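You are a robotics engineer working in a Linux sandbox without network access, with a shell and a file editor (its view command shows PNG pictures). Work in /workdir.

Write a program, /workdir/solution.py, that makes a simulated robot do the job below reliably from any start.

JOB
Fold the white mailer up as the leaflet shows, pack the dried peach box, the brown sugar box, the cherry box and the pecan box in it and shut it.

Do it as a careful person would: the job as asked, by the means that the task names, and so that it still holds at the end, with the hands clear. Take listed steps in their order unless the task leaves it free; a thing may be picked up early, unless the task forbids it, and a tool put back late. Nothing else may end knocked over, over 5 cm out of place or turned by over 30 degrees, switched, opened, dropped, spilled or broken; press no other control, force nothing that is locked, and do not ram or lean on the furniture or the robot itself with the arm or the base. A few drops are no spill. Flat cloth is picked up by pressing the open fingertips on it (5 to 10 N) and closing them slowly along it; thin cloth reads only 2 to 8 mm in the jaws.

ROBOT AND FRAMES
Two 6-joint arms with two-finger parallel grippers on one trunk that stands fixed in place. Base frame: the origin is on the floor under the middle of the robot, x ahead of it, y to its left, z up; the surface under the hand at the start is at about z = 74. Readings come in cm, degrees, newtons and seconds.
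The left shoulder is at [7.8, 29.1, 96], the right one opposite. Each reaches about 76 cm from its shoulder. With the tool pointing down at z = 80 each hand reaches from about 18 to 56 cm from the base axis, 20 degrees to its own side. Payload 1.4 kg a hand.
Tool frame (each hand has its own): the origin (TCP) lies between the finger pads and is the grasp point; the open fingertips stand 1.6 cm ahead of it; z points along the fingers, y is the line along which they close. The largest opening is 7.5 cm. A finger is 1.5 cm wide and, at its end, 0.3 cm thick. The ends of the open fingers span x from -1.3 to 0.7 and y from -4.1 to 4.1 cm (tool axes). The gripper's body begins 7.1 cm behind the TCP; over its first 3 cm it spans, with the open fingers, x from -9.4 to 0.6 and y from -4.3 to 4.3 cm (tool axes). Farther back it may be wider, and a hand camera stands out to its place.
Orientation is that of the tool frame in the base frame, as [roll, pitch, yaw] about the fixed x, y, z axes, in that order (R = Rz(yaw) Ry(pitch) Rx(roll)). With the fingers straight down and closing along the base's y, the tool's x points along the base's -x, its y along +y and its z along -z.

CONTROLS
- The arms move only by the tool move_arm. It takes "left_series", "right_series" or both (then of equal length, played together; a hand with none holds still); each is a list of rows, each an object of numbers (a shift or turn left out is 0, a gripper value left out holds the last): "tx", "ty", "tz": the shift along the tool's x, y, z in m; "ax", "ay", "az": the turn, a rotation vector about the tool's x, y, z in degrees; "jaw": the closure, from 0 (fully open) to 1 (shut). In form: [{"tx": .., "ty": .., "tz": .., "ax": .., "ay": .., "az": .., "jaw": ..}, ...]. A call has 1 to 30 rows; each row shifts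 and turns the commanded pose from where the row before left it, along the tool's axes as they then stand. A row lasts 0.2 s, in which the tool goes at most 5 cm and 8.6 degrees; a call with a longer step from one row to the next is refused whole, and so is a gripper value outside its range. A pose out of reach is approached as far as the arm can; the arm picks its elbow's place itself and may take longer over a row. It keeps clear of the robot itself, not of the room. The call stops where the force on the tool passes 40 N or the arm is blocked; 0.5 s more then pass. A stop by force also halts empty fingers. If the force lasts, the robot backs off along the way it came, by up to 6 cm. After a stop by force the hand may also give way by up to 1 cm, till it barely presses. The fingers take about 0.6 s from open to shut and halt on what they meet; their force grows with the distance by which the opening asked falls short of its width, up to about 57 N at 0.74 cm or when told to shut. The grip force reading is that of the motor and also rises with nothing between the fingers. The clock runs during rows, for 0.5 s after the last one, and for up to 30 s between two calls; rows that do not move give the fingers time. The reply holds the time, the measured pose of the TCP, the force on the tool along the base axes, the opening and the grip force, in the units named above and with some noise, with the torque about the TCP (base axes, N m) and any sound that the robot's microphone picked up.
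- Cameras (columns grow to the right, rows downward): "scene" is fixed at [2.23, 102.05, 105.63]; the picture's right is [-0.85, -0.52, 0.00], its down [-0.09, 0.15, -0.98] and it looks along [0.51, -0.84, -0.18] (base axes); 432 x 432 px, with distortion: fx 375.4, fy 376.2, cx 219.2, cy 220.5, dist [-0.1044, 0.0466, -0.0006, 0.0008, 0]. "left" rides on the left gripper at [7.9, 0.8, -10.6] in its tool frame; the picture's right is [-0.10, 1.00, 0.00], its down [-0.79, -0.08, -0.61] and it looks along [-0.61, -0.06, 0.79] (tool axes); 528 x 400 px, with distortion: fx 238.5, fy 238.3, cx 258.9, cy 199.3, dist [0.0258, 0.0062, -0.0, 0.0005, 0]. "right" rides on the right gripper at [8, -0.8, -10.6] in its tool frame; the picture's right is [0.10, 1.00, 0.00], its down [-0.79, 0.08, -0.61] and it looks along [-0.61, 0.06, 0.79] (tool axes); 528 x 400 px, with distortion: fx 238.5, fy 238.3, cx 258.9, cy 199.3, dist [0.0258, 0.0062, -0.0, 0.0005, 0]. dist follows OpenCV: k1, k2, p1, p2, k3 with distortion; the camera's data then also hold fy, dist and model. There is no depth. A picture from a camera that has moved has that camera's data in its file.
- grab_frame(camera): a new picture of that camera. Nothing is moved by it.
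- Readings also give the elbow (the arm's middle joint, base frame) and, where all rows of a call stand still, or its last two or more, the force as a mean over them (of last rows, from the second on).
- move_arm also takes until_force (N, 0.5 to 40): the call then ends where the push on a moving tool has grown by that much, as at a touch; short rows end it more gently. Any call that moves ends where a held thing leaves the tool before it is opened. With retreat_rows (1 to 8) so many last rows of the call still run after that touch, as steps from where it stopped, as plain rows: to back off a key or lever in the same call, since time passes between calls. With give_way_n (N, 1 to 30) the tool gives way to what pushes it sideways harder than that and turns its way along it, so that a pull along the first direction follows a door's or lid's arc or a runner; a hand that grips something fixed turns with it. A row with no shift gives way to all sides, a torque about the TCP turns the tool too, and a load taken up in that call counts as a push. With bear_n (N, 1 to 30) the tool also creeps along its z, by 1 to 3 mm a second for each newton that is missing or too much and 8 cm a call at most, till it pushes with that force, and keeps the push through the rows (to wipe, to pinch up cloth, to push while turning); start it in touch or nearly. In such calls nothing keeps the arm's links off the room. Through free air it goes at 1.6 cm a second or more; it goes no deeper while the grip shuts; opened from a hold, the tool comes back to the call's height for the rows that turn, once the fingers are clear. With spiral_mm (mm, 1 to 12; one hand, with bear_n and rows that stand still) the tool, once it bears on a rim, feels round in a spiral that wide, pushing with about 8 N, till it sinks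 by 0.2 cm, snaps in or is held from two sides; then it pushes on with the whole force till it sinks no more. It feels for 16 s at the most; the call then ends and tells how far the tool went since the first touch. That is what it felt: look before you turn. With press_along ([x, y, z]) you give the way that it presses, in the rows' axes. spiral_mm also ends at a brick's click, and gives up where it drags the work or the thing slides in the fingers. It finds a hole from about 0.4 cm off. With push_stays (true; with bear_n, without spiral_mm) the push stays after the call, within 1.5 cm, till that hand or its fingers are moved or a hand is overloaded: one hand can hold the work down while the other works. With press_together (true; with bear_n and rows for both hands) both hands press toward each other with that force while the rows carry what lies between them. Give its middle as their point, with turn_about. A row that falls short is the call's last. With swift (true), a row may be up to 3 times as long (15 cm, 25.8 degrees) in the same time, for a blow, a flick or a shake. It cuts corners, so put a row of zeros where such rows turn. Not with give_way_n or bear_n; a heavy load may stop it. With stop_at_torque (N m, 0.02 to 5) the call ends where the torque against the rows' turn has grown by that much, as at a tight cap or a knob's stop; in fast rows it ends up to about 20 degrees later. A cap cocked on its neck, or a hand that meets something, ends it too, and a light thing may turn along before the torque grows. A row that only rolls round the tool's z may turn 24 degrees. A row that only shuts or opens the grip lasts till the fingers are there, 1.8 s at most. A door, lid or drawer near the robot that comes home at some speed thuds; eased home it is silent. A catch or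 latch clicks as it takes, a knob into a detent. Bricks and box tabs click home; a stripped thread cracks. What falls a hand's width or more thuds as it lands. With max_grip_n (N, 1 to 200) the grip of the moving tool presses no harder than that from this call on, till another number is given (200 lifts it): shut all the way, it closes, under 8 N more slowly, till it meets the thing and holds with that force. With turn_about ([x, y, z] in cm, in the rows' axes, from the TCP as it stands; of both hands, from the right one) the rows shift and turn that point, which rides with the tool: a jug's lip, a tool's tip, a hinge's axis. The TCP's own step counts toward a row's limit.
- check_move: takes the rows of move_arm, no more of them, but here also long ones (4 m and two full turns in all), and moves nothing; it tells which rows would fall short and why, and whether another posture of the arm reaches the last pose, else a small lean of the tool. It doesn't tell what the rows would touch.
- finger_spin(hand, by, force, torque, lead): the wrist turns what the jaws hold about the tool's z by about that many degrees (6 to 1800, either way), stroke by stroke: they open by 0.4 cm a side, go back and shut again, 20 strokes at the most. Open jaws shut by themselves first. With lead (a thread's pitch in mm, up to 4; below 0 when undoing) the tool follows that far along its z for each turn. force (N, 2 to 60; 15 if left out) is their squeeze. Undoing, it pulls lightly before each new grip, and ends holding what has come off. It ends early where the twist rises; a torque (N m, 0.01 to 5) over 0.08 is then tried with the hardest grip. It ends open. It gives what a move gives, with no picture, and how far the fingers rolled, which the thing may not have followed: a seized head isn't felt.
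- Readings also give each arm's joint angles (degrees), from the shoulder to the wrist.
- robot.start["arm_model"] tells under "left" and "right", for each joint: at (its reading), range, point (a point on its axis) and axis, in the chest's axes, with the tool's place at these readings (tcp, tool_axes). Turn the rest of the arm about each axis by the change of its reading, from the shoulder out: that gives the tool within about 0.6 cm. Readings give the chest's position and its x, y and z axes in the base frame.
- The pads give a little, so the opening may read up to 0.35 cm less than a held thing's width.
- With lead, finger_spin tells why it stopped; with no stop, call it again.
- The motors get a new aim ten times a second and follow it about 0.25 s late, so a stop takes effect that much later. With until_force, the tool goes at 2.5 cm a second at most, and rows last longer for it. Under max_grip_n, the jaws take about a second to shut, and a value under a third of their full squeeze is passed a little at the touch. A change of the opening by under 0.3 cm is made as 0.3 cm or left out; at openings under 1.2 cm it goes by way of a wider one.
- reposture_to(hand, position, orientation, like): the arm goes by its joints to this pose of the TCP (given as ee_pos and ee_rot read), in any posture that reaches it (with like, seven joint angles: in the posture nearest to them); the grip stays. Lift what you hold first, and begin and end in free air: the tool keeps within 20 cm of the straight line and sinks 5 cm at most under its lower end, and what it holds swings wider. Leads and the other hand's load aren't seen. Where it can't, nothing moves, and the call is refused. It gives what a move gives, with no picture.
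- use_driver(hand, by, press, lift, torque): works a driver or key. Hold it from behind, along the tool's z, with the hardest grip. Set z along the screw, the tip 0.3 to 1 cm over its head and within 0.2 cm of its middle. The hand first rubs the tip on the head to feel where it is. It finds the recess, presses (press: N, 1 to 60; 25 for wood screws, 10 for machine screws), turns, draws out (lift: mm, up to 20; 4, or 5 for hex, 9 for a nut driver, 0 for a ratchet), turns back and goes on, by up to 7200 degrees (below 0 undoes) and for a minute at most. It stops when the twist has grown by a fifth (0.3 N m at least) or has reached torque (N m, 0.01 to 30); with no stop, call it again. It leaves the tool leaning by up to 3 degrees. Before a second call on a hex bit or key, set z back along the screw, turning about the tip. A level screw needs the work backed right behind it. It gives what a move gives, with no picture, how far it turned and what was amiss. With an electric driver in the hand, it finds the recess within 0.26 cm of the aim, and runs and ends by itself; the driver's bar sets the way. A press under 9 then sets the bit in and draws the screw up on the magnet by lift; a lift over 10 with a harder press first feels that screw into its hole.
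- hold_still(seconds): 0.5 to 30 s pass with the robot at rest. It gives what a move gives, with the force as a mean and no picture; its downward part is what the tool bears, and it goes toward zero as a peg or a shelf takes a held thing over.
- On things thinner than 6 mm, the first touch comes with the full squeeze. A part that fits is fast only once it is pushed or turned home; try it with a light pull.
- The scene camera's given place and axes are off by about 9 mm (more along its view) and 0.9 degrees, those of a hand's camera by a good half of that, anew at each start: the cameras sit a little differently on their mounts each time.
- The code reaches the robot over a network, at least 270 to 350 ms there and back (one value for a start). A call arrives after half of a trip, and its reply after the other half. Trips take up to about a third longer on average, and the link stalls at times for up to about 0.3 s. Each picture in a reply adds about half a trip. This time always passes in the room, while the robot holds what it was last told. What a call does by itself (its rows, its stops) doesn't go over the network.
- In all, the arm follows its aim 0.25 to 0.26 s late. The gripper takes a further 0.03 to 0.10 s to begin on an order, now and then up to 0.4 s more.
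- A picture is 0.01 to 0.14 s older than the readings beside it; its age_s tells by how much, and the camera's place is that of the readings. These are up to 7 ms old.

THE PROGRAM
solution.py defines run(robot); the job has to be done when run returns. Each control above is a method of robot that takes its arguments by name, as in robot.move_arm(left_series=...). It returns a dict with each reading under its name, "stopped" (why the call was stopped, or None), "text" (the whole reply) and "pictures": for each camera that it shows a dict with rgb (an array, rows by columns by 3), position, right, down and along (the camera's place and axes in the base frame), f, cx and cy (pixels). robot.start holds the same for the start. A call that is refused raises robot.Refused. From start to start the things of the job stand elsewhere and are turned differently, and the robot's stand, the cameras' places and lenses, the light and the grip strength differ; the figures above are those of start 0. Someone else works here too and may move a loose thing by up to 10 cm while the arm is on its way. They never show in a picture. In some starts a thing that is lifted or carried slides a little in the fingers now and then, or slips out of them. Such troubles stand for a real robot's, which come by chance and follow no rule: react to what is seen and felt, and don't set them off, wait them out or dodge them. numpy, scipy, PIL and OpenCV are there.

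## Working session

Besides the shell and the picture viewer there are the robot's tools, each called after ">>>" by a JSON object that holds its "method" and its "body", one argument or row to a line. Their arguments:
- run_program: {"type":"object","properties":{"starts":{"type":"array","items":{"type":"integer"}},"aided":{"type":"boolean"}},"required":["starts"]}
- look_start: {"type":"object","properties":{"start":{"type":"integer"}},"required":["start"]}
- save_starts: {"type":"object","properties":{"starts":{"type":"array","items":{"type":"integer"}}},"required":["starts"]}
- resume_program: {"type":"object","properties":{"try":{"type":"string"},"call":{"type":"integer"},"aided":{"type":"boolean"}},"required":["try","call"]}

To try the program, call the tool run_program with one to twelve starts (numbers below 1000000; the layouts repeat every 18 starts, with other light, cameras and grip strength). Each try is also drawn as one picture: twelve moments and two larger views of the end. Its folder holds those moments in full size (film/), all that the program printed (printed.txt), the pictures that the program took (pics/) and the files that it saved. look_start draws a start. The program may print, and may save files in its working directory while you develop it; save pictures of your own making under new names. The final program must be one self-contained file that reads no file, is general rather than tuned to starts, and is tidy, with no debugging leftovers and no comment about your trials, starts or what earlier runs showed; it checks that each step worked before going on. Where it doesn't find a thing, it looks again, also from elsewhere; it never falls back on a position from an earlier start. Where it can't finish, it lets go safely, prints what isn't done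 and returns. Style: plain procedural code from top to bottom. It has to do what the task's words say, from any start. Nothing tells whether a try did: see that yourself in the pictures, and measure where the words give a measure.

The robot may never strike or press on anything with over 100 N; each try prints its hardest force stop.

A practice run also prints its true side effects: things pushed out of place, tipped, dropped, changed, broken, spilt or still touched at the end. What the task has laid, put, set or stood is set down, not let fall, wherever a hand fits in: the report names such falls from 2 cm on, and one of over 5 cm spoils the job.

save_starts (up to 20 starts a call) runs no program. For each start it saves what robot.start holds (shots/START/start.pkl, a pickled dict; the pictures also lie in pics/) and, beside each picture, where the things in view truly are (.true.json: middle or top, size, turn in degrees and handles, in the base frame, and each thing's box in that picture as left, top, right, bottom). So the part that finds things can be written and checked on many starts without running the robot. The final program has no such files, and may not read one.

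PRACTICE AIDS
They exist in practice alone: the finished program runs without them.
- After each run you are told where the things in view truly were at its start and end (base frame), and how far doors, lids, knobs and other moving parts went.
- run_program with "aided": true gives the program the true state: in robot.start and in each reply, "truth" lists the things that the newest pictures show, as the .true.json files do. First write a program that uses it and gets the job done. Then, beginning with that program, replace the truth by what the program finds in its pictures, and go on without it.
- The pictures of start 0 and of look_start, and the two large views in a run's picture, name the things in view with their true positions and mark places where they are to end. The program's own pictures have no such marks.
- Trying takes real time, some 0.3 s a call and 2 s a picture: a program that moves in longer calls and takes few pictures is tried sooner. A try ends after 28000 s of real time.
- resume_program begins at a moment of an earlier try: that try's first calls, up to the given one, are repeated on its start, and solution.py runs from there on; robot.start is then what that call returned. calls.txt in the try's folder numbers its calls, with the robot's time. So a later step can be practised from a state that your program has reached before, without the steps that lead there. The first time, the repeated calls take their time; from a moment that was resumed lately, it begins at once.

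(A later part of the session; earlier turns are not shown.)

>>> {"method": "run_program", "body": {
  "starts": [2,3,4,6,9,10,11,12,13,14,16,17],
  "aided": true
}}

```text
start 2: the program ran to its end; ended at 1014 s after 434 calls; force stops 0; side effects: none; picture: runs/086_start2/film.png
truly, at the start (base frame, cm): white mailer middle [39.0, 1.5, 74.1], turned -98.0 degrees; dried peach box middle [56.1, 38.4, 75.2], turned -106.0 degrees; white mailer inside top [39.4, 1.5, 74.3], turned -98.0 degrees; brown sugar box middle [49.1, -33.2, 75.2], turned 78.0 degrees; cherry box middle [35.1, 34.0, 75.0], turned 117.0 degrees; pecan box middle [29.1, -28.4, 75.0], turned 1.0 degrees; white mailer left front ear middle [31.1, 15.0, 74.1], turned to -0.0 degrees (shut 90.0, open 0.0); white mailer right front ear middle [27.8, -9.3, 74.1], turned to -0.0 degrees (shut 90.0, open 0.0); white mailer left outer wall middle [40.9, 14.9, 74.1], turned to 0.0 degrees (shut 90.0, open 0.0); white mailer left wall top middle [41.4, 18.8, 74.1], turned to 0.0 degrees (shut 90.0, open 0.0); white mailer front wall middle [29.4, 2.8, 74.1], turned to 0.0 degrees (shut 90.0, open 0.0); white mailer left inner wall middle [41.9, 22.7, 74.1], turned to 0.0 degrees (shut 90.0, open 0.0); white mailer right outer wall middle [37.2, -11.9, 74.1], turned to -0.0 degrees (shut 90.0, open 0.0); white mailer right wall top middle [36.7, -15.8, 74.1], turned to 0.0 degrees (shut 90.0, open 0.0); white mailer right inner wall middle [36.2, -19.7, 74.1], turned to 0.0 degrees (shut 90.0, open 0.0); white mailer left back ear middle [50.3, 12.4, 74.1], turned to 0.0 degrees (shut 90.0, open 0.0)
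truly, at the end (base frame, cm): white mailer left wall top middle [41.7, 9.7, 81.5], turned to 81.7 degrees (shut 90.0, open 0.0); white mailer right wall top middle [40.0, -9.2, 81.5], turned to 81.0 degrees (shut 90.0, open 0.0); white mailer left lid wing middle [41.8, 8.9, 78.5], turned to 89.2 degrees (shut 90.0, open 0.0); white mailer left outer wall middle [41.7, 10.1, 77.8], turned to 89.7 degrees (shut 90.0, open 0.0); white mailer left inner wall middle [41.6, 9.4, 78.0], turned to 97.7 degrees (shut 90.0, open 0.0); white mailer right lid wing middle [40.3, -8.5, 78.5], turned to 89.2 degrees (shut 90.0, open 0.0); white mailer right outer wall middle [40.0, -9.6, 77.8], turned to 89.7 degrees (shut 90.0, open 0.0); white mailer right inner wall middle [40.1, -8.9, 78.0], turned to 98.4 degrees (shut 90.0, open 0.0); white mailer lid middle [40.9, 0.2, 81.2], turned to 91.4 degrees (shut 90.0, open 0.0); white mailer back wall middle [46.9, -0.3, 77.8], turned to 90.8 degrees (shut 90.0, open 0.0); white mailer tuck flap middle [35.0, 0.8, 77.7], turned to 88.2 degrees (shut 90.0, open 0.0); white mailer front wall middle [34.7, 0.8, 77.8], turned to 89.6 degrees (shut 90.0, open 0.0); mailer leaflet middle [73.3, 32.4, 87.3], turned -88.0 degrees
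truly, parts that move: white mailer left front ear turns from 90 (shut) to 0 (open) degrees: -0 at the start, -76.4 to 163.9 on the way, 89.6 at the end; white mailer right front ear turns from 90 (shut) to 0 (open) degrees: -0 at the start, -76.3 to 166.8 on the way, 89.6 at the end; white mailer left outer wall turns from 90 (shut) to 0 (open) degrees: 0 at the start, 0 to 90.5 on the way, 89.7 at the end; white mailer left wall top turns from 90 (shut) to 0 (open) degrees: 0 at the start, 0 to 97.4 on the way, 81.7 at the end; white mailer front wall turns from 90 (shut) to 0 (open) degrees: 0 at the start, 0 to 160.8 on the way, 89.6 at the end; white mailer left inner wall turns from 90 (shut) to 0 (open) degrees: 0 at the start, 0 to 109.8 on the way, 97.7 at the end; white mailer right outer wall turns from 90 (shut) to 0 (open) degrees: -0 at the start, -0.5 to 90.3 on the way, 89.7 at the end; white mailer right wall top turns from 90 (shut) to 0 (open) degrees: 0 at the start, 0 to 99.7 on the way, 81 at the end
The mailer is folded, packed and shut.

start 3: the program ran to its end; ended at 306 s after 152 calls; force stops 0; side effects: gift back is still touched; picture: runs/086_start3/film.png
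truly, at the start (base frame, cm): white mailer middle [41.4, 12.7, 74.1], turned -93.0 degrees; dried peach box middle [43.8, 47.1, 75.2], turned -127.0 degrees; white mailer inside top [41.8, 12.7, 74.3], turned -93.0 degrees; brown sugar box middle [59.0, -24.7, 75.2], turned -115.0 degrees; cherry box middle [56.9, 33.0, 75.0], turned 15.0 degrees; pecan box middle [48.6, -16.8, 75.0], turned -150.0 degrees; white mailer left front ear middle [32.4, 25.5, 74.1], turned to -0.0 degrees (shut 90.0, open 0.0); white mailer front wall middle [31.6, 13.3, 74.1], turned to 0.0 degrees (shut 90.0, open 0.0); white mailer left outer wall middle [42.2, 26.2, 74.1], turned to 0.0 degrees (shut 90.0, open 0.0); white mailer left wall top middle [42.4, 30.2, 74.1], turned to 0.0 degrees (shut 90.0, open 0.0); white mailer left inner wall middle [42.6, 34.1, 74.1], turned to 0.0 degrees (shut 90.0, open 0.0); white mailer left back ear middle [51.8, 24.4, 74.1], turned to 0.0 degrees (shut 90.0, open 0.0); white mailer right front ear middle [31.0, 1.0, 74.1], turned to -0.0 degrees (shut 90.0, open 0.0); white mailer back wall middle [51.2, 12.1, 74.1], turned to -0.0 degrees (shut 90.0, open 0.0); white mailer right outer wall middle [40.6, -0.8, 74.1], turned to -0.0 degrees (shut 90.0, open 0.0); white mailer right wall top middle [40.4, -4.8, 74.1], turned to 0.0 degrees (shut 90.0, open 0.0)
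truly, at the end (base frame, cm): white mailer middle [35.0, -1.6, 74.2], turned -63.0 degrees; dried peach box middle [44.1, 47.2, 75.2], turned -126.0 degrees; white mailer inside top [35.4, -1.4, 74.3], turned -63.0 degrees; brown sugar box middle [43.7, -38.7, 75.2], turned -179.0 degrees; cherry box middle [36.8, 43.1, 76.3], turned 0.0 degrees; pecan box middle [32.4, -38.8, 75.0], turned -180.0 degrees; white mailer right back ear middle [49.2, -8.1, 74.2], turned to 0.0 degrees (shut 90.0, open 0.0); white mailer back wall middle [43.8, 2.9, 74.1], turned to -0.0 degrees (shut 90.0, open 0.0); white mailer right outer wall middle [41.2, -13.6, 74.2], turned to 0.0 degrees (shut 90.0, open 0.0); white mailer right lid wing middle [57.6, -2.9, 74.2], turned to 0.0 degrees (shut 90.0, open 0.0); white mailer right wall top middle [43.0, -17.2, 74.2], turned to -0.1 degrees (shut 90.0, open 0.0); white mailer lid middle [52.3, 7.3, 74.1], turned to 0.0 degrees (shut 90.0, open 0.0); white mailer left back ear middle [38.0, 13.7, 74.2], turned to 0.3 degrees (shut 90.0, open 0.0); white mailer left outer wall middle [28.9, 10.4, 74.2], turned to 0.1 degrees (shut 90.0, open 0.0); white mailer left wall top middle [27.1, 13.9, 74.2], turned to 0.0 degrees (shut 90.0, open 0.0); white mailer right inner wall middle [44.8, -20.7, 74.2], turned to 0.1 degrees (shut 90.0, open 0.0)
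truly, parts that move: white mailer left front ear turns from 90 (shut) to 0 (open) degrees: -0 at the start, -0 to -0 on the way, -0 at the end; white mailer front wall turns from 90 (shut) to 0 (open) degrees: 0 at the start, 0 to 0 on the way, 0 at the end; white mailer left outer wall turns from 90 (shut) to 0 (open) degrees: 0 at the start, 0 to 0.1 on the way, 0.1 at the end; white mailer left wall top turns from 90 (shut) to 0 (open) degrees: 0 at the start, 0 to 0 on the way, 0 at the end; white mailer left inner wall turns from 90 (shut) to 0 (open) degrees: 0 at the start, 0 to 0 on the way, -0 at the end; white mailer left back ear turns from 90 (shut) to 0 (open) degrees: 0 at the start, 0 to 0.3 on the way, 0.3 at the end; white mailer right front ear turns from 90 (shut) to 0 (open) degrees: -0 at the start, -0 to -0 on the way, -0 at the end; white mailer back wall turns from 90 (shut) to 0 (open) degrees: -0 at the start, -0 to -0 on the way, -0 at the end
While trying to set the cherry box aside: the cherry box is not in the hand
While trying to set the cherry box aside: the cherry box is not where it was
While trying to set the brown sugar box aside: the brown sugar box is not in the hand
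While trying to draw the blank close: stopped in row 19 (right hand): the arm was blocked (hand on something outside); the commanded pose is now the measured one
While trying to raise the back wall: right hand out of reach, approached as far as the arm can: row 1 (row 1: joint 3, 4 at its end (1 is at the shoulder); short by 4.2 cm and 3.0 degrees)
Stopped: right hand out of reach, approached as far as the arm can: row 1 (row 1: joint 3, 4 at its end (1 is at the shoulder); short by 4.0 cm and 3.0 degrees). Not done: fold the mailer, pack the boxes, shut the mailer.

start 4: the program ran to its end; ended at 1060 s after 441 calls; force stops 0; side effects: none; picture: runs/086_start4/film.png
truly, at the start (base frame, cm): white mailer middle [35.0, 4.6, 74.1], turned -104.0 degrees; dried peach box middle [52.9, 28.7, 75.2], turned 97.0 degrees; white mailer inside top [35.4, 4.5, 74.3], turned -104.0 degrees; brown sugar box middle [48.5, -17.5, 75.2], turned -8.0 degrees; cherry box middle [50.8, 41.7, 75.0], turned 81.0 degrees; pecan box middle [63.8, -20.7, 75.0], turned 120.0 degrees; white mailer left front ear middle [28.6, 18.8, 74.1], turned to -0.0 degrees (shut 90.0, open 0.0); white mailer left outer wall middle [38.3, 17.6, 74.2], turned to 0.0 degrees (shut 90.0, open 0.0); white mailer front wall middle [25.5, 6.9, 74.1], turned to 0.0 degrees (shut 90.0, open 0.0); white mailer left wall top middle [39.3, 21.5, 74.2], turned to 0.0 degrees (shut 90.0, open 0.0); white mailer left inner wall middle [40.2, 25.3, 74.2], turned to 0.0 degrees (shut 90.0, open 0.0); white mailer left back ear middle [47.4, 14.1, 74.2], turned to 0.0 degrees (shut 90.0, open 0.0); white mailer back wall middle [44.5, 2.2, 74.2], turned to 0.0 degrees (shut 90.0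, open 0.0); white mailer right front ear middle [22.6, -5.0, 74.2], turned to 0.0 degrees (shut 90.0, open 0.0); white mailer right inner wall middle [29.7, -16.2, 74.2], turned to 0.0 degrees (shut 90.0, open 0.0); white mailer right outer wall middle [31.7, -8.5, 74.2], turned to 0.0 degrees (shut 90.0, open 0.0)
truly, at the end (base frame, cm): white mailer right wall top middle [40.5, -10.0, 81.5], turned to 80.8 degrees (shut 90.0, open 0.0); white mailer left wall top middle [42.1, 9.0, 81.5], turned to 82.1 degrees (shut 90.0, open 0.0); white mailer right lid wing middle [40.8, -9.2, 78.5], turned to 89.2 degrees (shut 90.0, open 0.0); white mailer right outer wall middle [40.5, -10.3, 77.8], turned to 89.7 degrees (shut 90.0, open 0.0); white mailer right inner wall middle [40.6, -9.6, 78.0], turned to 98.6 degrees (shut 90.0, open 0.0); white mailer left lid wing middle [42.2, 8.2, 78.5], turned to 89.2 degrees (shut 90.0, open 0.0); white mailer left outer wall middle [42.2, 9.3, 77.8], turned to 89.7 degrees (shut 90.0, open 0.0); white mailer left inner wall middle [42.1, 8.6, 77.9], turned to 97.3 degrees (shut 90.0, open 0.0); white mailer lid middle [41.4, -0.5, 81.2], turned to 91.5 degrees (shut 90.0, open 0.0); white mailer front wall middle [35.2, 0.1, 77.8], turned to 89.6 degrees (shut 90.0, open 0.0); white mailer back wall middle [47.4, -1.0, 77.8], turned to 90.7 degrees (shut 90.0, open 0.0); mailer leaflet middle [76.3, 39.7, 87.3], turned -90.0 degrees
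truly, parts that move: white mailer left front ear turns from 90 (shut) to 0 (open) degrees: -0 at the start, -75.8 to 164.5 on the way, 89.6 at the end; white mailer left outer wall turns from 90 (shut) to 0 (open) degrees: 0 at the start, 0 to 90.5 on the way, 89.7 at the end; white mailer front wall turns from 90 (shut) to 0 (open) degrees: 0 at the start, 0 to 160.7 on the way, 89.6 at the end; white mailer left wall top turns from 90 (shut) to 0 (open) degrees: 0 at the start, 0 to 98.2 on the way, 82.1 at the end; white mailer left inner wall turns from 90 (shut) to 0 (open) degrees: 0 at the start, 0 to 110.7 on the way, 97.3 at the end; white mailer left back ear turns from 90 (shut) to 0 (open) degrees: 0 at the start, -78.9 to 161.4 on the way, 89.6 at the end; white mailer back wall turns from 90 (shut) to 0 (open) degrees: 0 at the start, 0 to 161.9 on the way, 90.7 at the end; white mailer right front ear turns from 90 (shut) to 0 (open) degrees: 0 at the start, -74.7 to 167 on the way, 89.6 at the end
While trying to set the pecan box aside: the pecan box is not where it was
The mailer is folded, packed and shut.

start 6: the program ran to its end; ended at 1055 s after 444 calls; force stops 0; side effects: none; picture: runs/086_start6/film.png
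truly, at the start (base frame, cm): white mailer middle [34.9, 3.4, 74.1], turned -72.0 degrees; dried peach box middle [46.0, 46.1, 75.2], turned 73.0 degrees; white mailer inside top [35.3, 3.6, 74.3], turned -72.0 degrees; brown sugar box middle [49.0, -23.8, 75.2], turned -106.0 degrees; cherry box middle [35.4, 35.2, 75.0], turned -123.0 degrees; pecan box middle [68.8, -11.3, 75.0], turned -26.0 degrees; white mailer right front ear middle [29.5, -11.2, 74.1], turned to -0.0 degrees (shut 90.0, open 0.0); white mailer right outer wall middle [39.0, -9.4, 74.1], turned to -0.0 degrees (shut 90.0, open 0.0); white mailer right wall top middle [40.3, -13.2, 74.1], turned to 0.0 degrees (shut 90.0, open 0.0); white mailer front wall middle [25.6, 0.4, 74.1], turned to 0.0 degrees (shut 90.0, open 0.0); white mailer right inner wall middle [41.5, -17.0, 74.1], turned to 0.0 degrees (shut 90.0, open 0.0); white mailer right back ear middle [47.9, -5.3, 74.1], turned to 0.0 degrees (shut 90.0, open 0.0); white mailer left outer wall middle [30.8, 16.3, 74.1], turned to 0.0 degrees (shut 90.0, open 0.0); white mailer left wall top middle [29.6, 20.1, 74.1], turned to 0.0 degrees (shut 90.0, open 0.0); white mailer back wall middle [44.3, 6.4, 74.1], turned to -0.0 degrees (shut 90.0, open 0.0); white mailer left inner wall middle [28.4, 23.8, 74.1], turned to 0.0 degrees (shut 90.0, open 0.0)
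truly, at the end (base frame, cm): white mailer left wall top middle [40.6, 9.5, 81.5], turned to 81.5 degrees (shut 90.0, open 0.0); white mailer right wall top middle [39.0, -9.5, 81.5], turned to 80.6 degrees (shut 90.0, open 0.0); white mailer left lid wing middle [40.6, 8.7, 78.5], turned to 89.2 degrees (shut 90.0, open 0.0); white mailer right lid wing middle [39.2, -8.7, 78.5], turned to 89.2 degrees (shut 90.0, open 0.0); white mailer left outer wall middle [40.6, 9.8, 77.8], turned to 89.7 degrees (shut 90.0, open 0.0); white mailer left inner wall middle [40.5, 9.1, 78.0], turned to 97.8 degrees (shut 90.0, open 0.0); white mailer right outer wall middle [38.9, -9.8, 77.8], turned to 89.7 degrees (shut 90.0, open 0.0); white mailer right inner wall middle [39.0, -9.1, 78.0], turned to 98.8 degrees (shut 90.0, open 0.0); white mailer lid middle [39.8, 0.0, 81.2], turned to 91.5 degrees (shut 90.0, open 0.0); white mailer front wall middle [33.6, 0.5, 77.8], turned to 89.6 degrees (shut 90.0, open 0.0); white mailer back wall middle [45.8, -0.5, 77.8], turned to 90.7 degrees (shut 90.0, open 0.0)
truly, parts that move: white mailer right front ear turns from 90 (shut) to 0 (open) degrees: -0 at the start, -75.1 to 166.5 on the way, 89.6 at the end; white mailer right outer wall turns from 90 (shut) to 0 (open) degrees: -0 at the start, -0.3 to 90.3 on the way, 89.7 at the end; white mailer right wall top turns from 90 (shut) to 0 (open) degrees: 0 at the start, 0 to 99.9 on the way, 80.6 at the end; white mailer front wall turns from 90 (shut) to 0 (open) degrees: 0 at the start, 0 to 160.7 on the way, 89.6 at the end; white mailer right inner wall turns from 90 (shut) to 0 (open) degrees: 0 at the start, -0.3 to 110.5 on the way, 98.8 at the end; white mailer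 right back ear turns from 90 (shut) to 0 (open) degrees: 0 at the start, -78.9 to 154.6 on the way, 89.6 at the end; white mailer left outer wall turns from 90 (shut) to 0 (open) degrees: 0 at the start, 0 to 90.5 on the way, 89.7 at the end; white mailer left wall top turns from 90 (shut) to 0 (open) degrees: 0 at the start, 0 to 97.1 on the way, 81.5 at the end
While trying to set the pecan box aside: the pecan box is not where it was
The mailer is folded, packed and shut.

start 9: the program ran to its end; ended at 1050 s after 444 calls; force stops 0; side effects: none; picture: runs/086_start9/film.png
truly, at the start (base frame, cm): white mailer middle [32.7, -8.9, 74.1], turned -96.0 degrees; dried peach box middle [49.9, 15.7, 75.2], turned -158.0 degrees; white mailer inside top [33.1, -9.0, 74.3], turned -96.0 degrees; brown sugar box middle [58.2, -31.2, 75.2], turned -18.0 degrees; cherry box middle [38.1, 25.1, 75.0], turned 136.0 degrees; pecan box middle [53.8, -42.3, 75.0], turned -35.0 degrees; white mailer left front ear middle [24.4, 4.3, 74.1], turned to -0.0 degrees (shut 90.0, open 0.0); white mailer left outer wall middle [34.1, 4.5, 74.1], turned to 0.0 degrees (shut 90.0, open 0.0); white mailer left wall top middle [34.5, 8.5, 74.1], turned to 0.0 degrees (shut 90.0, open 0.0); white mailer right outer wall middle [31.3, -22.3, 74.1], turned to -0.0 degrees (shut 90.0, open 0.0); white mailer right front ear middle [21.8, -20.1, 74.1], turned to -0.0 degrees (shut 90.0, open 0.0); white mailer left inner wall middle [35.0, 12.4, 74.1], turned to 0.0 degrees (shut 90.0, open 0.0); white mailer right wall top middle [30.9, -26.3, 74.1], turned to 0.0 degrees (shut 90.0, open 0.0); white mailer front wall middle [23.0, -7.9, 74.1], turned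 to 0.0 degrees (shut 90.0, open 0.0); white mailer right inner wall middle [30.5, -30.2, 74.1], turned to 0.0 degrees (shut 90.0, open 0.0); white mailer right back ear middle [41.1, -22.1, 74.1], turned to 0.0 degrees (shut 90.0, open 0.0)
truly, at the end (base frame, cm): white mailer left wall top middle [39.3, 10.1, 81.5], turned to 82.8 degrees (shut 90.0, open 0.0); white mailer right wall top middle [38.1, -8.9, 81.5], turned to 80.8 degrees (shut 90.0, open 0.0); white mailer left lid wing middle [39.4, 9.3, 78.5], turned to 89.2 degrees (shut 90.0, open 0.0); white mailer right lid wing middle [38.3, -8.1, 78.5], turned to 89.2 degrees (shut 90.0, open 0.0); white mailer left outer wall middle [39.3, 10.4, 77.8], turned to 89.7 degrees (shut 90.0, open 0.0); white mailer right outer wall middle [38.1, -9.2, 77.8], turned to 89.7 degrees (shut 90.0, open 0.0); white mailer right inner wall middle [38.1, -8.5, 78.0], turned to 98.6 degrees (shut 90.0, open 0.0); white mailer left inner wall middle [39.3, 9.7, 77.9], turned to 96.6 degrees (shut 90.0, open 0.0); white mailer lid middle [38.7, 0.6, 81.2], turned to 91.5 degrees (shut 90.0, open 0.0); white mailer back wall middle [44.8, 0.2, 77.8], turned to 90.7 degrees (shut 90.0, open 0.0); white mailer front wall middle [32.5, 1.0, 77.8], turned to 89.6 degrees (shut 90.0, open 0.0); mailer leaflet middle [75.0, 25.0, 87.3], turned -89.0 degrees
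truly, parts that move: white mailer left front ear turns from 90 (shut) to 0 (open) degrees: -0 at the start, -76.3 to 162.9 on the way, 89.6 at the end; white mailer left outer wall turns from 90 (shut) to 0 (open) degrees: 0 at the start, 0 to 90.5 on the way, 89.7 at the end; white mailer left wall top turns from 90 (shut) to 0 (open) degrees: 0 at the start, 0 to 97.4 on the way, 82.8 at the end; white mailer right outer wall turns from 90 (shut) to 0 (open) degrees: -0 at the start, -1.1 to 90.3 on the way, 89.7 at the end; white mailer right front ear turns from 90 (shut) to 0 (open) degrees: -0 at the start, -76.3 to 164.9 on the way, 89.6 at the end; white mailer left inner wall turns from 90 (shut) to 0 (open) degrees: 0 at the start, 0 to 109.7 on the way, 96.6 at the end; white mailer right wall top turns from 90 (shut) to 0 (open) degrees: 0 at the start, 0 to 99.8 on the way, 80.8 at the end; white mailer front wall turns from 90 (shut) to 0 (open) degrees: 0 at the start, 0 to 160.8 on the way, 89.6 at the end
The mailer is folded, packed and shut.

start 10: the program ran to its end; ended at 1021 s after 429 calls; force stops 0; side effects: none; picture: runs/086_start10/film.png
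truly, at the start (base frame, cm): white mailer middle [31.8, 10.4, 74.1], turned -90.0 degrees; dried peach box middle [43.3, 41.5, 75.2], turned -77.0 degrees; white mailer inside top [32.2, 10.4, 74.3], turned -90.0 degrees; brown sugar box middle [41.1, -27.2, 75.2], turned 154.0 degrees; cherry box middle [52.4, 31.4, 75.0], turned 131.0 degrees; pecan box middle [45.3, -17.7, 75.0], turned -161.0 degrees; white mailer right inner wall middle [31.9, -11.0, 74.1], turned to 0.0 degrees (shut 90.0, open 0.0); white mailer right wall top middle [31.8, -7.1, 74.1], turned to 0.0 degrees (shut 90.0, open 0.0); white mailer left wall top middle [31.7, 27.9, 74.1], turned to 0.0 degrees (shut 90.0, open 0.0); white mailer left inner wall middle [31.7, 31.8, 74.1], turned to 0.0 degrees (shut 90.0, open 0.0); white mailer right outer wall middle [31.8, -3.1, 74.1], turned to -0.0 degrees (shut 90.0, open 0.0); white mailer left outer wall middle [31.7, 23.9, 74.1], turned to 0.0 degrees (shut 90.0, open 0.0); white mailer left back ear middle [41.4, 22.7, 74.1], turned to 0.0 degrees (shut 90.0, open 0.0); white mailer right back ear middle [41.5, -1.9, 74.1], turned to 0.0 degrees (shut 90.0, open 0.0); white mailer right front ear middle [22.2, -1.9, 74.1], turned to -0.0 degrees (shut 90.0, open 0.0); white mailer left front ear middle [22.1, 22.6, 74.1], turned to -0.0 degrees (shut 90.0, open 0.0)
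truly, at the end (base frame, cm): white mailer left wall top middle [42.3, 9.2, 81.5], turned to 82.6 degrees (shut 90.0, open 0.0); white mailer right wall top middle [40.0, -9.7, 81.5], turned to 80.5 degrees (shut 90.0, open 0.0); white mailer left lid wing middle [42.3, 8.4, 78.5], turned to 89.2 degrees (shut 90.0, open 0.0); white mailer right lid wing middle [40.2, -8.9, 78.5], turned to 89.2 degrees (shut 90.0, open 0.0); white mailer left outer wall middle [42.3, 9.6, 77.8], turned to 89.7 degrees (shut 90.0, open 0.0); white mailer left inner wall middle [42.2, 8.9, 77.9], turned to 96.8 degrees (shut 90.0, open 0.0); white mailer right outer wall middle [39.9, -10.0, 77.8], turned to 89.7 degrees (shut 90.0, open 0.0); white mailer right inner wall middle [40.0, -9.3, 78.0], turned to 98.9 degrees (shut 90.0, open 0.0); white mailer lid middle [41.2, -0.2, 81.2], turned to 91.5 degrees (shut 90.0, open 0.0); white mailer back wall middle [47.2, -1.0, 77.8], turned to 90.8 degrees (shut 90.0, open 0.0); white mailer tuck flap middle [35.3, 0.5, 77.7], turned to 88.2 degrees (shut 90.0, open 0.0); white mailer front wall middle [35.0, 0.5, 77.8], turned to 89.6 degrees (shut 90.0, open 0.0); mailer leaflet middle [69.5, 42.9, 87.3], turned -89.0 degrees
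truly, parts that move: white mailer right inner wall turns from 90 (shut) to 0 (open) degrees: 0 at the start, 0 to 110.4 on the way, 98.9 at the end; white mailer right wall top turns from 90 (shut) to 0 (open) degrees: 0 at the start, 0 to 99.7 on the way, 80.5 at the end; white mailer left wall top turns from 90 (shut) to 0 (open) degrees: 0 at the start, 0 to 98.5 on the way, 82.6 at the end; white mailer left inner wall turns from 90 (shut) to 0 (open) degrees: 0 at the start, -2 to 109.6 on the way, 96.8 at the end; white mailer right outer wall turns from 90 (shut) to 0 (open) degrees: -0 at the start, -0.7 to 90.3 on the way, 89.7 at the end; white mailer left outer wall turns from 90 (shut) to 0 (open) degrees: 0 at the start, 0 to 90.5 on the way, 89.7 at the end; white mailer left back ear turns from 90 (shut) to 0 (open) degrees: 0 at the start, -78.9 to 161.9 on the way, 89.6 at the end; white mailer right back ear turns from 90 (shut) to 0 (open) degrees: 0 at the start, -78.9 to 158.1 on the way, 89.6 at the end
The mailer is folded, packed and shut.

start 11: the program ran to its end; ended at 1004 s after 419 calls; force stops 0; side effects: none; picture: runs/086_start11/film.png
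truly, at the start (base frame, cm): white mailer middle [37.9, -6.5, 74.1], turned -96.0 degrees; dried peach box middle [35.8, 30.9, 75.2], turned 167.0 degrees; white mailer inside top [38.3, -6.5, 74.3], turned -96.0 degrees; brown sugar box middle [53.1, -36.9, 75.2], turned -61.0 degrees; cherry box middle [50.0, 30.1, 75.0], turned -112.0 degrees; pecan box middle [53.4, -27.7, 75.0], turned -7.0 degrees; white mailer right outer wall middle [36.6, -19.9, 74.1], turned to -0.0 degrees (shut 90.0, open 0.0); white mailer right wall top middle [36.2, -23.9, 74.1], turned to 0.0 degrees (shut 90.0, open 0.0); white mailer right front ear middle [27.1, -17.8, 74.1], turned to -0.0 degrees (shut 90.0, open 0.0); white mailer right inner wall middle [35.8, -27.8, 74.1], turned to 0.0 degrees (shut 90.0, open 0.0); white mailer right back ear middle [46.3, -19.6, 74.1], turned to 0.0 degrees (shut 90.0, open 0.0); white mailer front wall middle [28.1, -5.5, 74.1], turned to 0.0 degrees (shut 90.0, open 0.0); white mailer back wall middle [47.6, -7.5, 74.1], turned to -0.0 degrees (shut 90.0, open 0.0); white mailer left front ear middle [29.4, 6.6, 74.1], turned to -0.0 degrees (shut 90.0, open 0.0); white mailer right lid wing middle [56.1, -19.8, 74.1], turned to 0.0 degrees (shut 90.0, open 0.0); white mailer left outer wall middle [39.2, 6.9, 74.1], turned to 0.0 degrees (shut 90.0, open 0.0)
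truly, at the end (base frame, cm): white mailer right wall top middle [39.3, -9.5, 81.5], turned to 80.6 degrees (shut 90.0, open 0.0); white mailer left wall top middle [40.6, 9.5, 81.5], turned to 82.9 degrees (shut 90.0, open 0.0); white mailer right lid wing middle [39.5, -8.8, 78.5], turned to 89.2 degrees (shut 90.0, open 0.0); white mailer left lid wing middle [40.7, 8.7, 78.5], turned to 89.2 degrees (shut 90.0, open 0.0); white mailer right outer wall middle [39.2, -9.9, 77.8], turned to 89.7 degrees (shut 90.0, open 0.0); white mailer left outer wall middle [40.6, 9.8, 77.8], turned to 89.7 degrees (shut 90.0, open 0.0); white mailer right inner wall middle [39.3, -9.1, 78.0], turned to 98.8 degrees (shut 90.0, open 0.0); white mailer left inner wall middle [40.6, 9.1, 77.9], turned to 96.5 degrees (shut 90.0, open 0.0); white mailer lid middle [40.0, 0.0, 81.2], turned to 91.5 degrees (shut 90.0, open 0.0); white mailer back wall middle [46.0, -0.5, 77.8], turned to 90.7 degrees (shut 90.0, open 0.0); white mailer front wall middle [33.8, 0.4, 77.8], turned to 89.6 degrees (shut 90.0, open 0.0); mailer leaflet middle [70.2, 30.4, 87.3], turned -88.0 degrees
truly, parts that move: white mailer right outer wall turns from 90 (shut) to 0 (open) degrees: -0 at the start, -0.5 to 90.3 on the way, 89.7 at the end; white mailer right wall top turns from 90 (shut) to 0 (open) degrees: 0 at the start, 0 to 99.8 on the way, 80.6 at the end; white mailer right front ear turns from 90 (shut) to 0 (open) degrees: -0 at the start, -76.7 to 164.8 on the way, 89.6 at the end; white mailer right inner wall turns from 90 (shut) to 0 (open) degrees: 0 at the start, 0 to 113.5 on the way, 98.8 at the end; white mailer right back ear turns from 90 (shut) to 0 (open) degrees: 0 at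 the start, -78.9 to 156.8 on the way, 89.6 at the end; white mailer front wall turns from 90 (shut) to 0 (open) degrees: 0 at the start, 0 to 160.9 on the way, 89.6 at the end; white mailer back wall turns from 90 (shut) to 0 (open) degrees: -0 at the start, -0 to 161.9 on the way, 90.7 at the end; white mailer left front ear turns from 90 (shut) to 0 (open) degrees: -0 at the start, -76.7 to 163.7 on the way, 89.6 at the end
The mailer is folded, packed and shut.

start 12: the program ran to its end; ended at 1130 s after 459 calls; force stops 0; side effects: none; picture: runs/086_start12/film.png
truly, at the start (base frame, cm): white mailer middle [28.5, -0.4, 74.1], turned -83.0 degrees; dried peach box middle [40.9, 26.1, 75.2], turned -95.0 degrees; white mailer inside top [28.9, -0.3, 74.3], turned -83.0 degrees; brown sugar box middle [57.8, -30.4, 75.2], turned 121.0 degrees; cherry box middle [48.6, 24.5, 75.0], turned -95.0 degrees; pecan box middle [48.3, -19.5, 75.0], turned 106.0 degrees; white mailer right inner wall middle [31.0, -21.6, 74.1], turned to 0.0 degrees (shut 90.0, open 0.0); white mailer left inner wall middle [26.0, 20.9, 74.1], turned to 0.0 degrees (shut 90.0, open 0.0); white mailer right wall top middle [30.5, -17.7, 74.1], turned to 0.0 degrees (shut 90.0, open 0.0); white mailer left wall top middle [26.4, 17.0, 74.1], turned to 0.0 degrees (shut 90.0, open 0.0); screw band middle [27.7, 78.1, 74.8], turned -90.0 degrees; screw band middle [36.5, 78.1, 74.8], turned -90.0 degrees; white mailer left outer wall middle [26.9, 13.0, 74.1], turned to 0.0 degrees (shut 90.0, open 0.0); white mailer right outer wall middle [30.0, -13.8, 74.1], turned to -0.0 degrees (shut 90.0, open 0.0); jam jar middle [45.4, 78.0, 77.3], turned -95.0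 degrees; white mailer left back ear middle [36.6, 12.9, 74.1], turned to 0.0 degrees (shut 90.0, open 0.0)
truly, at the end (base frame, cm): white mailer left wall top middle [40.4, 9.6, 81.4], turned to 92.7 degrees (shut 90.0, open 0.0); white mailer right wall top middle [38.8, -9.4, 81.5], turned to 80.3 degrees (shut 90.0, open 0.0); white mailer left lid wing middle [40.5, 8.8, 78.5], turned to 89.2 degrees (shut 90.0, open 0.0); white mailer right lid wing middle [39.0, -8.6, 78.5], turned to 89.2 degrees (shut 90.0, open 0.0); white mailer left outer wall middle [40.4, 9.9, 77.8], turned to 89.6 degrees (shut 90.0, open 0.0); white mailer left inner wall middle [40.4, 9.2, 77.8], turned to 86.7 degrees (shut 90.0, open 0.0); white mailer right outer wall middle [38.8, -9.7, 77.8], turned to 89.7 degrees (shut 90.0, open 0.0); white mailer right inner wall middle [38.9, -9.0, 78.0], turned to 99.1 degrees (shut 90.0, open 0.0); white mailer lid middle [39.7, 0.1, 81.2], turned to 91.5 degrees (shut 90.0, open 0.0); white mailer tuck flap middle [33.8, 0.6, 77.7], turned to 88.2 degrees (shut 90.0, open 0.0); white mailer front wall middle [33.5, 0.6, 77.8], turned to 89.6 degrees (shut 90.0, open 0.0); white mailer back wall middle [45.7, -0.4, 77.8], turned to 90.7 degrees (shut 90.0, open 0.0); mailer leaflet middle [69.6, 28.6, 87.3], turned -90.0 degrees
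truly, parts that move: white mailer right inner wall turns from 90 (shut) to 0 (open) degrees: 0 at the start, 0 to 112 on the way, 99.1 at the end; white mailer left inner wall turns from 90 (shut) to 0 (open) degrees: 0 at the start, 0 to 109.4 on the way, 86.7 at the end; white mailer right wall top turns from 90 (shut) to 0 (open) degrees: 0 at the start, 0 to 99.4 on the way, 80.3 at the end; white mailer left wall top turns from 90 (shut) to 0 (open) degrees: 0 at the start, 0 to 98.5 on the way, 92.7 at the end; white mailer left outer wall turns from 90 (shut) to 0 (open) degrees: 0 at the start, 0 to 90.5 on the way, 89.6 at the end; white mailer right outer wall turns from 90 (shut) to 0 (open) degrees: -0 at the start, -1.3 to 90.4 on the way, 89.7 at the end; white mailer left back ear turns from 90 (shut) to 0 (open) degrees: 0 at the start, -78.9 to 161.8 on the way, 89.6 at the end; white mailer right back ear turns from 90 (shut) to 0 (open) degrees: 0 at the start, -78.8 to 152.7 on the way, 89.6 at the end
While trying to set the brown sugar box aside: the brown sugar box is not in the hand
The mailer is folded, packed and shut.

start 13: the program ran to its end; ended at 1070 s after 455 calls; force stops 0; side effects: none; picture: runs/086_start13/film.png
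truly, at the start (base frame, cm): white mailer middle [36.2, 9.8, 74.1], turned -94.0 degrees; dried peach box middle [45.8, 40.7, 75.2], turned 174.0 degrees; white mailer inside top [36.6, 9.8, 74.3], turned -94.0 degrees; brown sugar box middle [47.0, -27.4, 75.2], turned 78.0 degrees; cherry box middle [55.0, 30.3, 75.0], turned -29.0 degrees; pecan box middle [68.8, -14.5, 75.0], turned 10.0 degrees; white mailer left outer wall middle [37.1, 23.3, 74.1], turned to 0.0 degrees (shut 90.0, open 0.0); white mailer left front ear middle [27.3, 22.7, 74.1], turned to -0.0 degrees (shut 90.0, open 0.0); white mailer left wall top middle [37.3, 27.3, 74.1], turned to 0.0 degrees (shut 90.0, open 0.0); white mailer front wall middle [26.4, 10.5, 74.1], turned to 0.0 degrees (shut 90.0, open 0.0); white mailer left inner wall middle [37.6, 31.2, 74.1], turned to 0.0 degrees (shut 90.0, open 0.0); white mailer left back ear middle [46.6, 21.4, 74.1], turned to 0.0 degrees (shut 90.0, open 0.0); white mailer back wall middle [45.9, 9.2, 74.1], turned to -0.0 degrees (shut 90.0, open 0.0); white mailer left lid wing middle [56.3, 19.9, 74.1], turned to 0.0 degrees (shut 90.0, open 0.0); white mailer right front ear middle [25.7, -1.8, 74.1], turned to -0.0 degrees (shut 90.0, open 0.0); white mailer right outer wall middle [35.2, -3.6, 74.1], turned to -0.0 degrees (shut 90.0, open 0.0)
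truly, at the end (base frame, cm): white mailer left wall top middle [42.3, 8.6, 81.5], turned to 82.5 degrees (shut 90.0, open 0.0); white mailer right wall top middle [39.2, -10.2, 81.5], turned to 80.8 degrees (shut 90.0, open 0.0); white mailer left lid wing middle [42.3, 7.8, 78.5], turned to 89.2 degrees (shut 90.0, open 0.0); white mailer right lid wing middle [39.5, -9.4, 78.5], turned to 89.2 degrees (shut 90.0, open 0.0); white mailer left outer wall middle [42.3, 9.0, 77.8], turned to 89.7 degrees (shut 90.0, open 0.0); white mailer right outer wall middle [39.2, -10.5, 77.8], turned to 89.7 degrees (shut 90.0, open 0.0); white mailer left inner wall middle [42.2, 8.3, 77.9], turned to 96.9 degrees (shut 90.0, open 0.0); white mailer right inner wall middle [39.3, -9.8, 78.0], turned to 98.6 degrees (shut 90.0, open 0.0); white mailer lid middle [40.8, -0.8, 81.2], turned to 91.5 degrees (shut 90.0, open 0.0); white mailer front wall middle [34.7, 0.2, 77.8], turned to 89.6 degrees (shut 90.0, open 0.0); white mailer back wall middle [46.8, -1.7, 77.8], turned to 90.7 degrees (shut 90.0, open 0.0); mailer leaflet middle [75.9, 39.8, 87.3], turned -93.0 degrees
truly, parts that move: white mailer left outer wall turns from 90 (shut) to 0 (open) degrees: 0 at the start, 0 to 90.5 on the way, 89.7 at the end; white mailer left front ear turns from 90 (shut) to 0 (open) degrees: -0 at the start, -77 to 166.4 on the way, 89.6 at the end; white mailer left wall top turns from 90 (shut) to 0 (open) degrees: 0 at the start, 0 to 98.3 on the way, 82.5 at the end; white mailer front wall turns from 90 (shut) to 0 (open) degrees: 0 at the start, 0 to 161 on the way, 89.6 at the end; white mailer left inner wall turns from 90 (shut) to 0 (open) degrees: 0 at the start,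 0 to 107.9 on the way, 96.9 at the end; white mailer left back ear turns from 90 (shut) to 0 (open) degrees: 0 at the start, -78.9 to 160.9 on the way, 89.6 at the end; white mailer back wall turns from 90 (shut) to 0 (open) degrees: -0 at the start, -0 to 162 on the way, 90.7 at the end; white mailer left lid wing turns from 90 (shut) to 0 (open) degrees: 0 at the start, 0 to 89.6 on the way, 89.2 at the end
While trying to pack the dried peach box: the dried peach box is not in the hand
The mailer is folded, packed and shut.

start 14: the program ran to its end; ended at 846 s after 343 calls; force stops 0; side effects: none; picture: runs/086_start14/film.png
truly, at the start (base frame, cm): white mailer middle [26.9, 5.1, 74.1], turned -94.0 degrees; dried peach box middle [36.9, 40.5, 75.2], turned 111.0 degrees; white mailer inside top [27.3, 5.1, 74.3], turned -94.0 degrees; brown sugar box middle [49.3, -42.6, 75.2], turned 169.0 degrees; cherry box middle [48.5, 40.4, 75.0], turned 4.0 degrees; pecan box middle [48.1, -20.8, 75.0], turned -94.0 degrees; white mailer left wall top middle [28.2, 22.6, 74.1], turned to 0.0 degrees (shut 90.0, open 0.0); white mailer left inner wall middle [28.5, 26.5, 74.1], turned to 0.0 degrees (shut 90.0, open 0.0); white mailer left outer wall middle [27.9, 18.6, 74.1], turned to 0.0 degrees (shut 90.0, open 0.0); white mailer left back ear middle [37.5, 16.6, 74.1], turned to 0.0 degrees (shut 90.0, open 0.0); white mailer left lid wing middle [47.2, 15.1, 74.1], turned to 0.0 degrees (shut 90.0, open 0.0); white mailer back wall middle [36.7, 4.4, 74.1], turned to -0.0 degrees (shut 90.0, open 0.0); white mailer lid middle [46.3, 3.7, 74.1], turned to -0.0 degrees (shut 90.0, open 0.0); white mailer right inner wall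 middle [25.3, -16.2, 74.1], turned to 0.0 degrees (shut 90.0, open 0.0); white mailer tuck flap middle [55.6, 3.0, 74.1], turned to -0.0 degrees (shut 90.0, open 0.0); white mailer right back ear middle [35.7, -7.8, 74.1], turned to 0.0 degrees (shut 90.0, open 0.0)
truly, at the end (base frame, cm): white mailer middle [33.5, -0.6, 74.1], turned -90.0 degrees; dried peach box middle [33.4, 2.6, 75.5], turned -179.0 degrees; brown sugar box middle [33.9, -4.1, 75.5], turned -180.0 degrees; cherry box middle [33.3, 2.5, 77.7], turned -1.0 degrees; pecan box middle [33.8, -3.9, 77.7], turned 179.0 degrees; white mailer right lid wing middle [42.5, -11.0, 87.2], turned to 50.1 degrees (shut 90.0, open 0.0); white mailer left lid wing middle [42.6, 10.2, 87.0], turned to 42.1 degrees (shut 90.0, open 0.0); white mailer lid middle [43.9, -0.6, 85.6], turned to -45.8 degrees (shut 90.0, open 0.0); white mailer tuck flap middle [50.5, -0.5, 92.1], turned to 0.0 degrees (shut 90.0, open 0.0); white mailer right wall top middle [33.6, -10.2, 81.5], turned to 81.6 degrees (shut 90.0, open 0.0); white mailer left wall top middle [33.4, 8.9, 81.5], turned to 81.6 degrees (shut 90.0, open 0.0); white mailer right back ear middle [36.9, -10.1, 77.7], turned to 89.6 degrees (shut 90.0, open 0.0); white mailer right inner wall middle [33.6, -9.8, 78.0], turned to 97.8 degrees (shut 90.0, open 0.0); white mailer right outer wall middle [33.6, -10.5, 77.8], turned to 89.7 degrees (shut 90.0, open 0.0); white mailer back wall middle [39.6, -0.6, 77.8], turned to 90.2 degrees (shut 90.0, open 0.0); white mailer right front ear middle [30.2, -10.2, 77.7], turned to 89.6 degrees (shut 90.0, open 0.0)
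truly, parts that move: white mailer left wall top turns from 90 (shut) to 0 (open) degrees: 0 at the start, 0 to 96.6 on the way, 81.6 at the end; white mailer left inner wall turns from 90 (shut) to 0 (open) degrees: 0 at the start, 0 to 108.6 on the way, 97.8 at the end; white mailer left outer wall turns from 90 (shut) to 0 (open) degrees: 0 at the start, 0 to 90.6 on the way, 89.7 at the end; white mailer left back ear turns from 90 (shut) to 0 (open) degrees: 0 at the start, -78.9 to 164.5 on the way, 89.6 at the end; white mailer left lid wing turns from 90 (shut) to 0 (open) degrees: 0 at the start, 0 to 85.1 on the way, 42.1 at the end; white mailer back wall turns from 90 (shut) to 0 (open) degrees: -0 at the start, -0 to 161.9 on the way, 90.2 at the end; white mailer lid turns from 90 (shut) to 0 (open) degrees: -0 at the start, -90.1 to 8.1 on the way, -45.8 at the end; white mailer right inner wall turns from 90 (shut) to 0 (open) degrees: 0 at the start, 0 to 100.1 on the way, 97.8 at the end
While trying to fold the wings in: left hand out of reach, approached as far as the arm can: row 10 (row 10: the arm would meet the other arm; short by 0.6 cm and 2.0 degrees)
Stopped: right hand out of reach, approached as far as the arm can: row 1 (row 1: the arm would meet the other arm; short by 0.9 cm and 1.0 degrees). Not done: shut the mailer.

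start 16: the program ran to its end; ended at 1057 s after 441 calls; force stops 0; side effects: none; picture: runs/086_start16/film.png
truly, at the start (base frame, cm): white mailer middle [35.7, 11.7, 74.1], turned -88.0 degrees; dried peach box middle [43.8, 44.9, 75.2], turned -49.0 degrees; white mailer inside top [36.1, 11.7, 74.3], turned -88.0 degrees; brown sugar box middle [55.9, -19.5, 75.2], turned 166.0 degrees; cherry box middle [53.7, 34.7, 75.0], turned -99.0 degrees; pecan box middle [44.4, -20.4, 75.0], turned -107.0 degrees; white mailer right front ear middle [26.5, -1.0, 74.1], turned to -0.0 degrees (shut 90.0, open 0.0); white mailer left inner wall middle [34.8, 33.1, 74.1], turned to 0.0 degrees (shut 90.0, open 0.0); white mailer left wall top middle [34.9, 29.2, 74.1], turned to 0.0 degrees (shut 90.0, open 0.0); white mailer left outer wall middle [35.1, 25.2, 74.1], turned to 0.0 degrees (shut 90.0, open 0.0); white mailer right outer wall middle [36.2, -1.8, 74.1], turned to -0.0 degrees (shut 90.0, open 0.0); white mailer right wall top middle [36.4, -5.8, 74.1], turned to 0.0 degrees (shut 90.0, open 0.0); white mailer left back ear middle [44.8, 24.3, 74.1], turned to 0.0 degrees (shut 90.0, open 0.0); white mailer right inner wall middle [36.6, -9.7, 74.1], turned to 0.0 degrees (shut 90.0, open 0.0); white mailer left front ear middle [25.5, 23.5, 74.1], turned to -0.0 degrees (shut 90.0, open 0.0); white mailer front wall middle [25.9, 11.3, 74.1], turned to 0.0 degrees (shut 90.0, open 0.0)
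truly, at the end (base frame, cm): white mailer left wall top middle [42.8, 9.0, 81.5], turned to 82.5 degrees (shut 90.0, open 0.0); white mailer right wall top middle [39.9, -9.8, 81.5], turned to 80.3 degrees (shut 90.0, open 0.0); white mailer left lid wing middle [42.9, 8.2, 78.5], turned to 89.2 degrees (shut 90.0, open 0.0); white mailer right lid wing middle [40.1, -9.0, 78.5], turned to 89.2 degrees (shut 90.0, open 0.0); white mailer left outer wall middle [42.9, 9.4, 77.8], turned to 89.7 degrees (shut 90.0, open 0.0); white mailer left inner wall middle [42.8, 8.6, 77.9], turned to 96.9 degrees (shut 90.0, open 0.0); white mailer right outer wall middle [39.8, -10.1, 77.8], turned to 89.7 degrees (shut 90.0, open 0.0); white mailer right inner wall middle [39.9, -9.4, 78.0], turned to 99.1 degrees (shut 90.0, open 0.0); white mailer lid middle [41.4, -0.4, 81.2], turned to 91.5 degrees (shut 90.0, open 0.0); white mailer back wall middle [47.4, -1.3, 77.8], turned to 90.8 degrees (shut 90.0, open 0.0); white mailer front wall middle [35.2, 0.6, 77.8], turned to 89.6 degrees (shut 90.0, open 0.0)
truly, parts that move: white mailer right front ear turns from 90 (shut) to 0 (open) degrees: -0 at the start, -77 to 163.2 on the way, 89.6 at the end; white mailer left inner wall turns from 90 (shut) to 0 (open) degrees: 0 at the start, 0 to 108.5 on the way, 96.9 at the end; white mailer left wall top turns from 90 (shut) to 0 (open) degrees: 0 at the start, 0 to 98.9 on the way, 82.5 at the end; white mailer left outer wall turns from 90 (shut) to 0 (open) degrees: 0 at the start, 0 to 90.5 on the way, 89.7 at the end; white mailer right outer wall turns from 90 (shut) to 0 (open) degrees: -0 at the start, -0.6 to 90.3 on the way, 89.7 at the end; white mailer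 right wall top turns from 90 (shut) to 0 (open) degrees: 0 at the start, 0 to 99.6 on the way, 80.3 at the end; white mailer left back ear turns from 90 (shut) to 0 (open) degrees: 0 at the start, -78.9 to 165.1 on the way, 89.6 at the end; white mailer right inner wall turns from 90 (shut) to 0 (open) degrees: 0 at the start, 0 to 110.3 on the way, 99.1 at the end
While trying to set the cherry box aside: the cherry box is not in the hand
The mailer is folded, packed and shut.

start 17: the program ran to its end; ended at 411 s after 173 calls; force stops 0; side effects: none; picture: runs/086_start17/film.png
truly, at the start (base frame, cm): white mailer middle [33.7, 5.8, 74.1], turned -90.0 degrees; dried peach box middle [43.2, 41.7, 75.2], turned 36.0 degrees; white mailer inside top [34.1, 5.8, 74.3], turned -90.0 degrees; brown sugar box middle [45.3, -39.0, 75.2], turned 104.0 degrees; cherry box middle [51.1, 27.8, 75.0], turned -132.0 degrees; pecan box middle [61.4, -20.5, 75.0], turned 58.0 degrees; white mailer right wall top middle [33.7, -11.7, 74.1], turned to 0.0 degrees (shut 90.0, open 0.0); white mailer right outer wall middle [33.7, -7.7, 74.1], turned to -0.0 degrees (shut 90.0, open 0.0); white mailer right inner wall middle [33.6, -15.6, 74.1], turned to 0.0 degrees (shut 90.0, open 0.0); white mailer right front ear middle [24.0, -6.4, 74.1], turned to -0.0 degrees (shut 90.0, open 0.0); white mailer right back ear middle [43.3, -6.5, 74.1], turned to 0.0 degrees (shut 90.0, open 0.0); white mailer left outer wall middle [33.8, 19.3, 74.1], turned to 0.0 degrees (shut 90.0, open 0.0); white mailer left front ear middle [24.1, 18.1, 74.1], turned to -0.0 degrees (shut 90.0, open 0.0); white mailer front wall middle [24.0, 5.8, 74.1], turned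 to 0.0 degrees (shut 90.0, open 0.0); white mailer left wall top middle [33.8, 23.3, 74.1], turned to 0.0 degrees (shut 90.0, open 0.0); white mailer left back ear middle [43.5, 18.0, 74.1], turned to 0.0 degrees (shut 90.0, open 0.0)
truly, at the end (base frame, cm): white mailer middle [32.0, -8.1, 74.2], turned -96.0 degrees; dried peach box middle [43.2, 41.7, 75.2], turned 36.0 degrees; white mailer inside top [32.4, -8.1, 74.3], turned -96.0 degrees; brown sugar box middle [45.3, -39.0, 75.2], turned 104.0 degrees; cherry box middle [31.5, 38.9, 75.0], turned 180.0 degrees; pecan box middle [35.0, -43.9, 75.0], turned -1.0 degrees; white mailer right lid wing middle [42.9, -20.7, 84.7], turned to 0.1 degrees (shut 90.0, open 0.0); white mailer left lid wing middle [44.7, 1.9, 85.4], turned to 20.2 degrees (shut 90.0, open 0.0); white mailer lid middle [44.0, -9.3, 84.6], turned to -49.8 degrees (shut 90.0, open 0.0); white mailer right back ear middle [39.3, -20.3, 77.4], turned to -45.3 degrees (shut 90.0, open 0.0); white mailer tuck flap middle [51.8, -10.1, 89.7], turned to 0.0 degrees (shut 90.0, open 0.0); white mailer left back ear middle [41.6, 2.4, 77.4], turned to -44.8 degrees (shut 90.0, open 0.0); white mailer right outer wall middle [30.6, -21.5, 74.2], turned to 0.0 degrees (shut 90.0, open 0.0); white mailer right wall top middle [30.2, -25.5, 74.2], turned to 0.2 degrees (shut 90.0, open 0.0); white mailer left wall top middle [33.7, 9.3, 74.2], turned to 0.0 degrees (shut 90.0, open 0.0); white mailer left inner wall middle [34.1, 13.2, 74.2], turned to -0.0 degrees (shut 90.0, open 0.0)
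truly, parts that move: white mailer right wall top turns from 90 (shut) to 0 (open) degrees: 0 at the start, 0 to 0.3 on the way, 0.2 at the end; white mailer right outer wall turns from 90 (shut) to 0 (open) degrees: -0 at the start, -0 to 2 on the way, 0 at the end; white mailer right inner wall turns from 90 (shut) to 0 (open) degrees: 0 at the start, 0 to 0.1 on the way, 0.1 at the end; white mailer right front ear turns from 90 (shut) to 0 (open) degrees: -0 at the start, -0 to 3.9 on the way, 1 at the end; white mailer right back ear turns from 90 (shut) to 0 (open) degrees: 0 at the start, -78.9 to 1.4 on the way, -45.3 at the end; white mailer left outer wall turns from 90 (shut) to 0 (open) degrees: 0 at the start, 0 to 1.8 on the way, 0 at the end; white mailer left front ear turns from 90 (shut) to 0 (open) degrees: -0 at the start, -0 to -0 on the way, 0 at the end; white mailer front wall turns from 90 (shut) to 0 (open) degrees: 0 at the start, 0 to 72.3 on the way, 28.6 at the end
While trying to raise the front wall: left hand out of reach, approached as far as the arm can: row 6 (row 6: the arm would meet the robot's body; short by 0.5 cm and 1.0 degrees)
While trying to raise the front wall: left hand out of reach, approached as far as the arm can: row 5 (row 5: the arm would meet the robot's body; short by 0.7 cm and 1.0 degrees)
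While trying to raise the front wall: left hand out of reach, approached as far as the arm can: row 4 (row 4: the arm would meet the robot's body; short by 1.6 cm and 3.0 degrees)
Stopped: failed to raise the front wall. Not done: fold the mailer, pack the boxes, shut the mailer.
```

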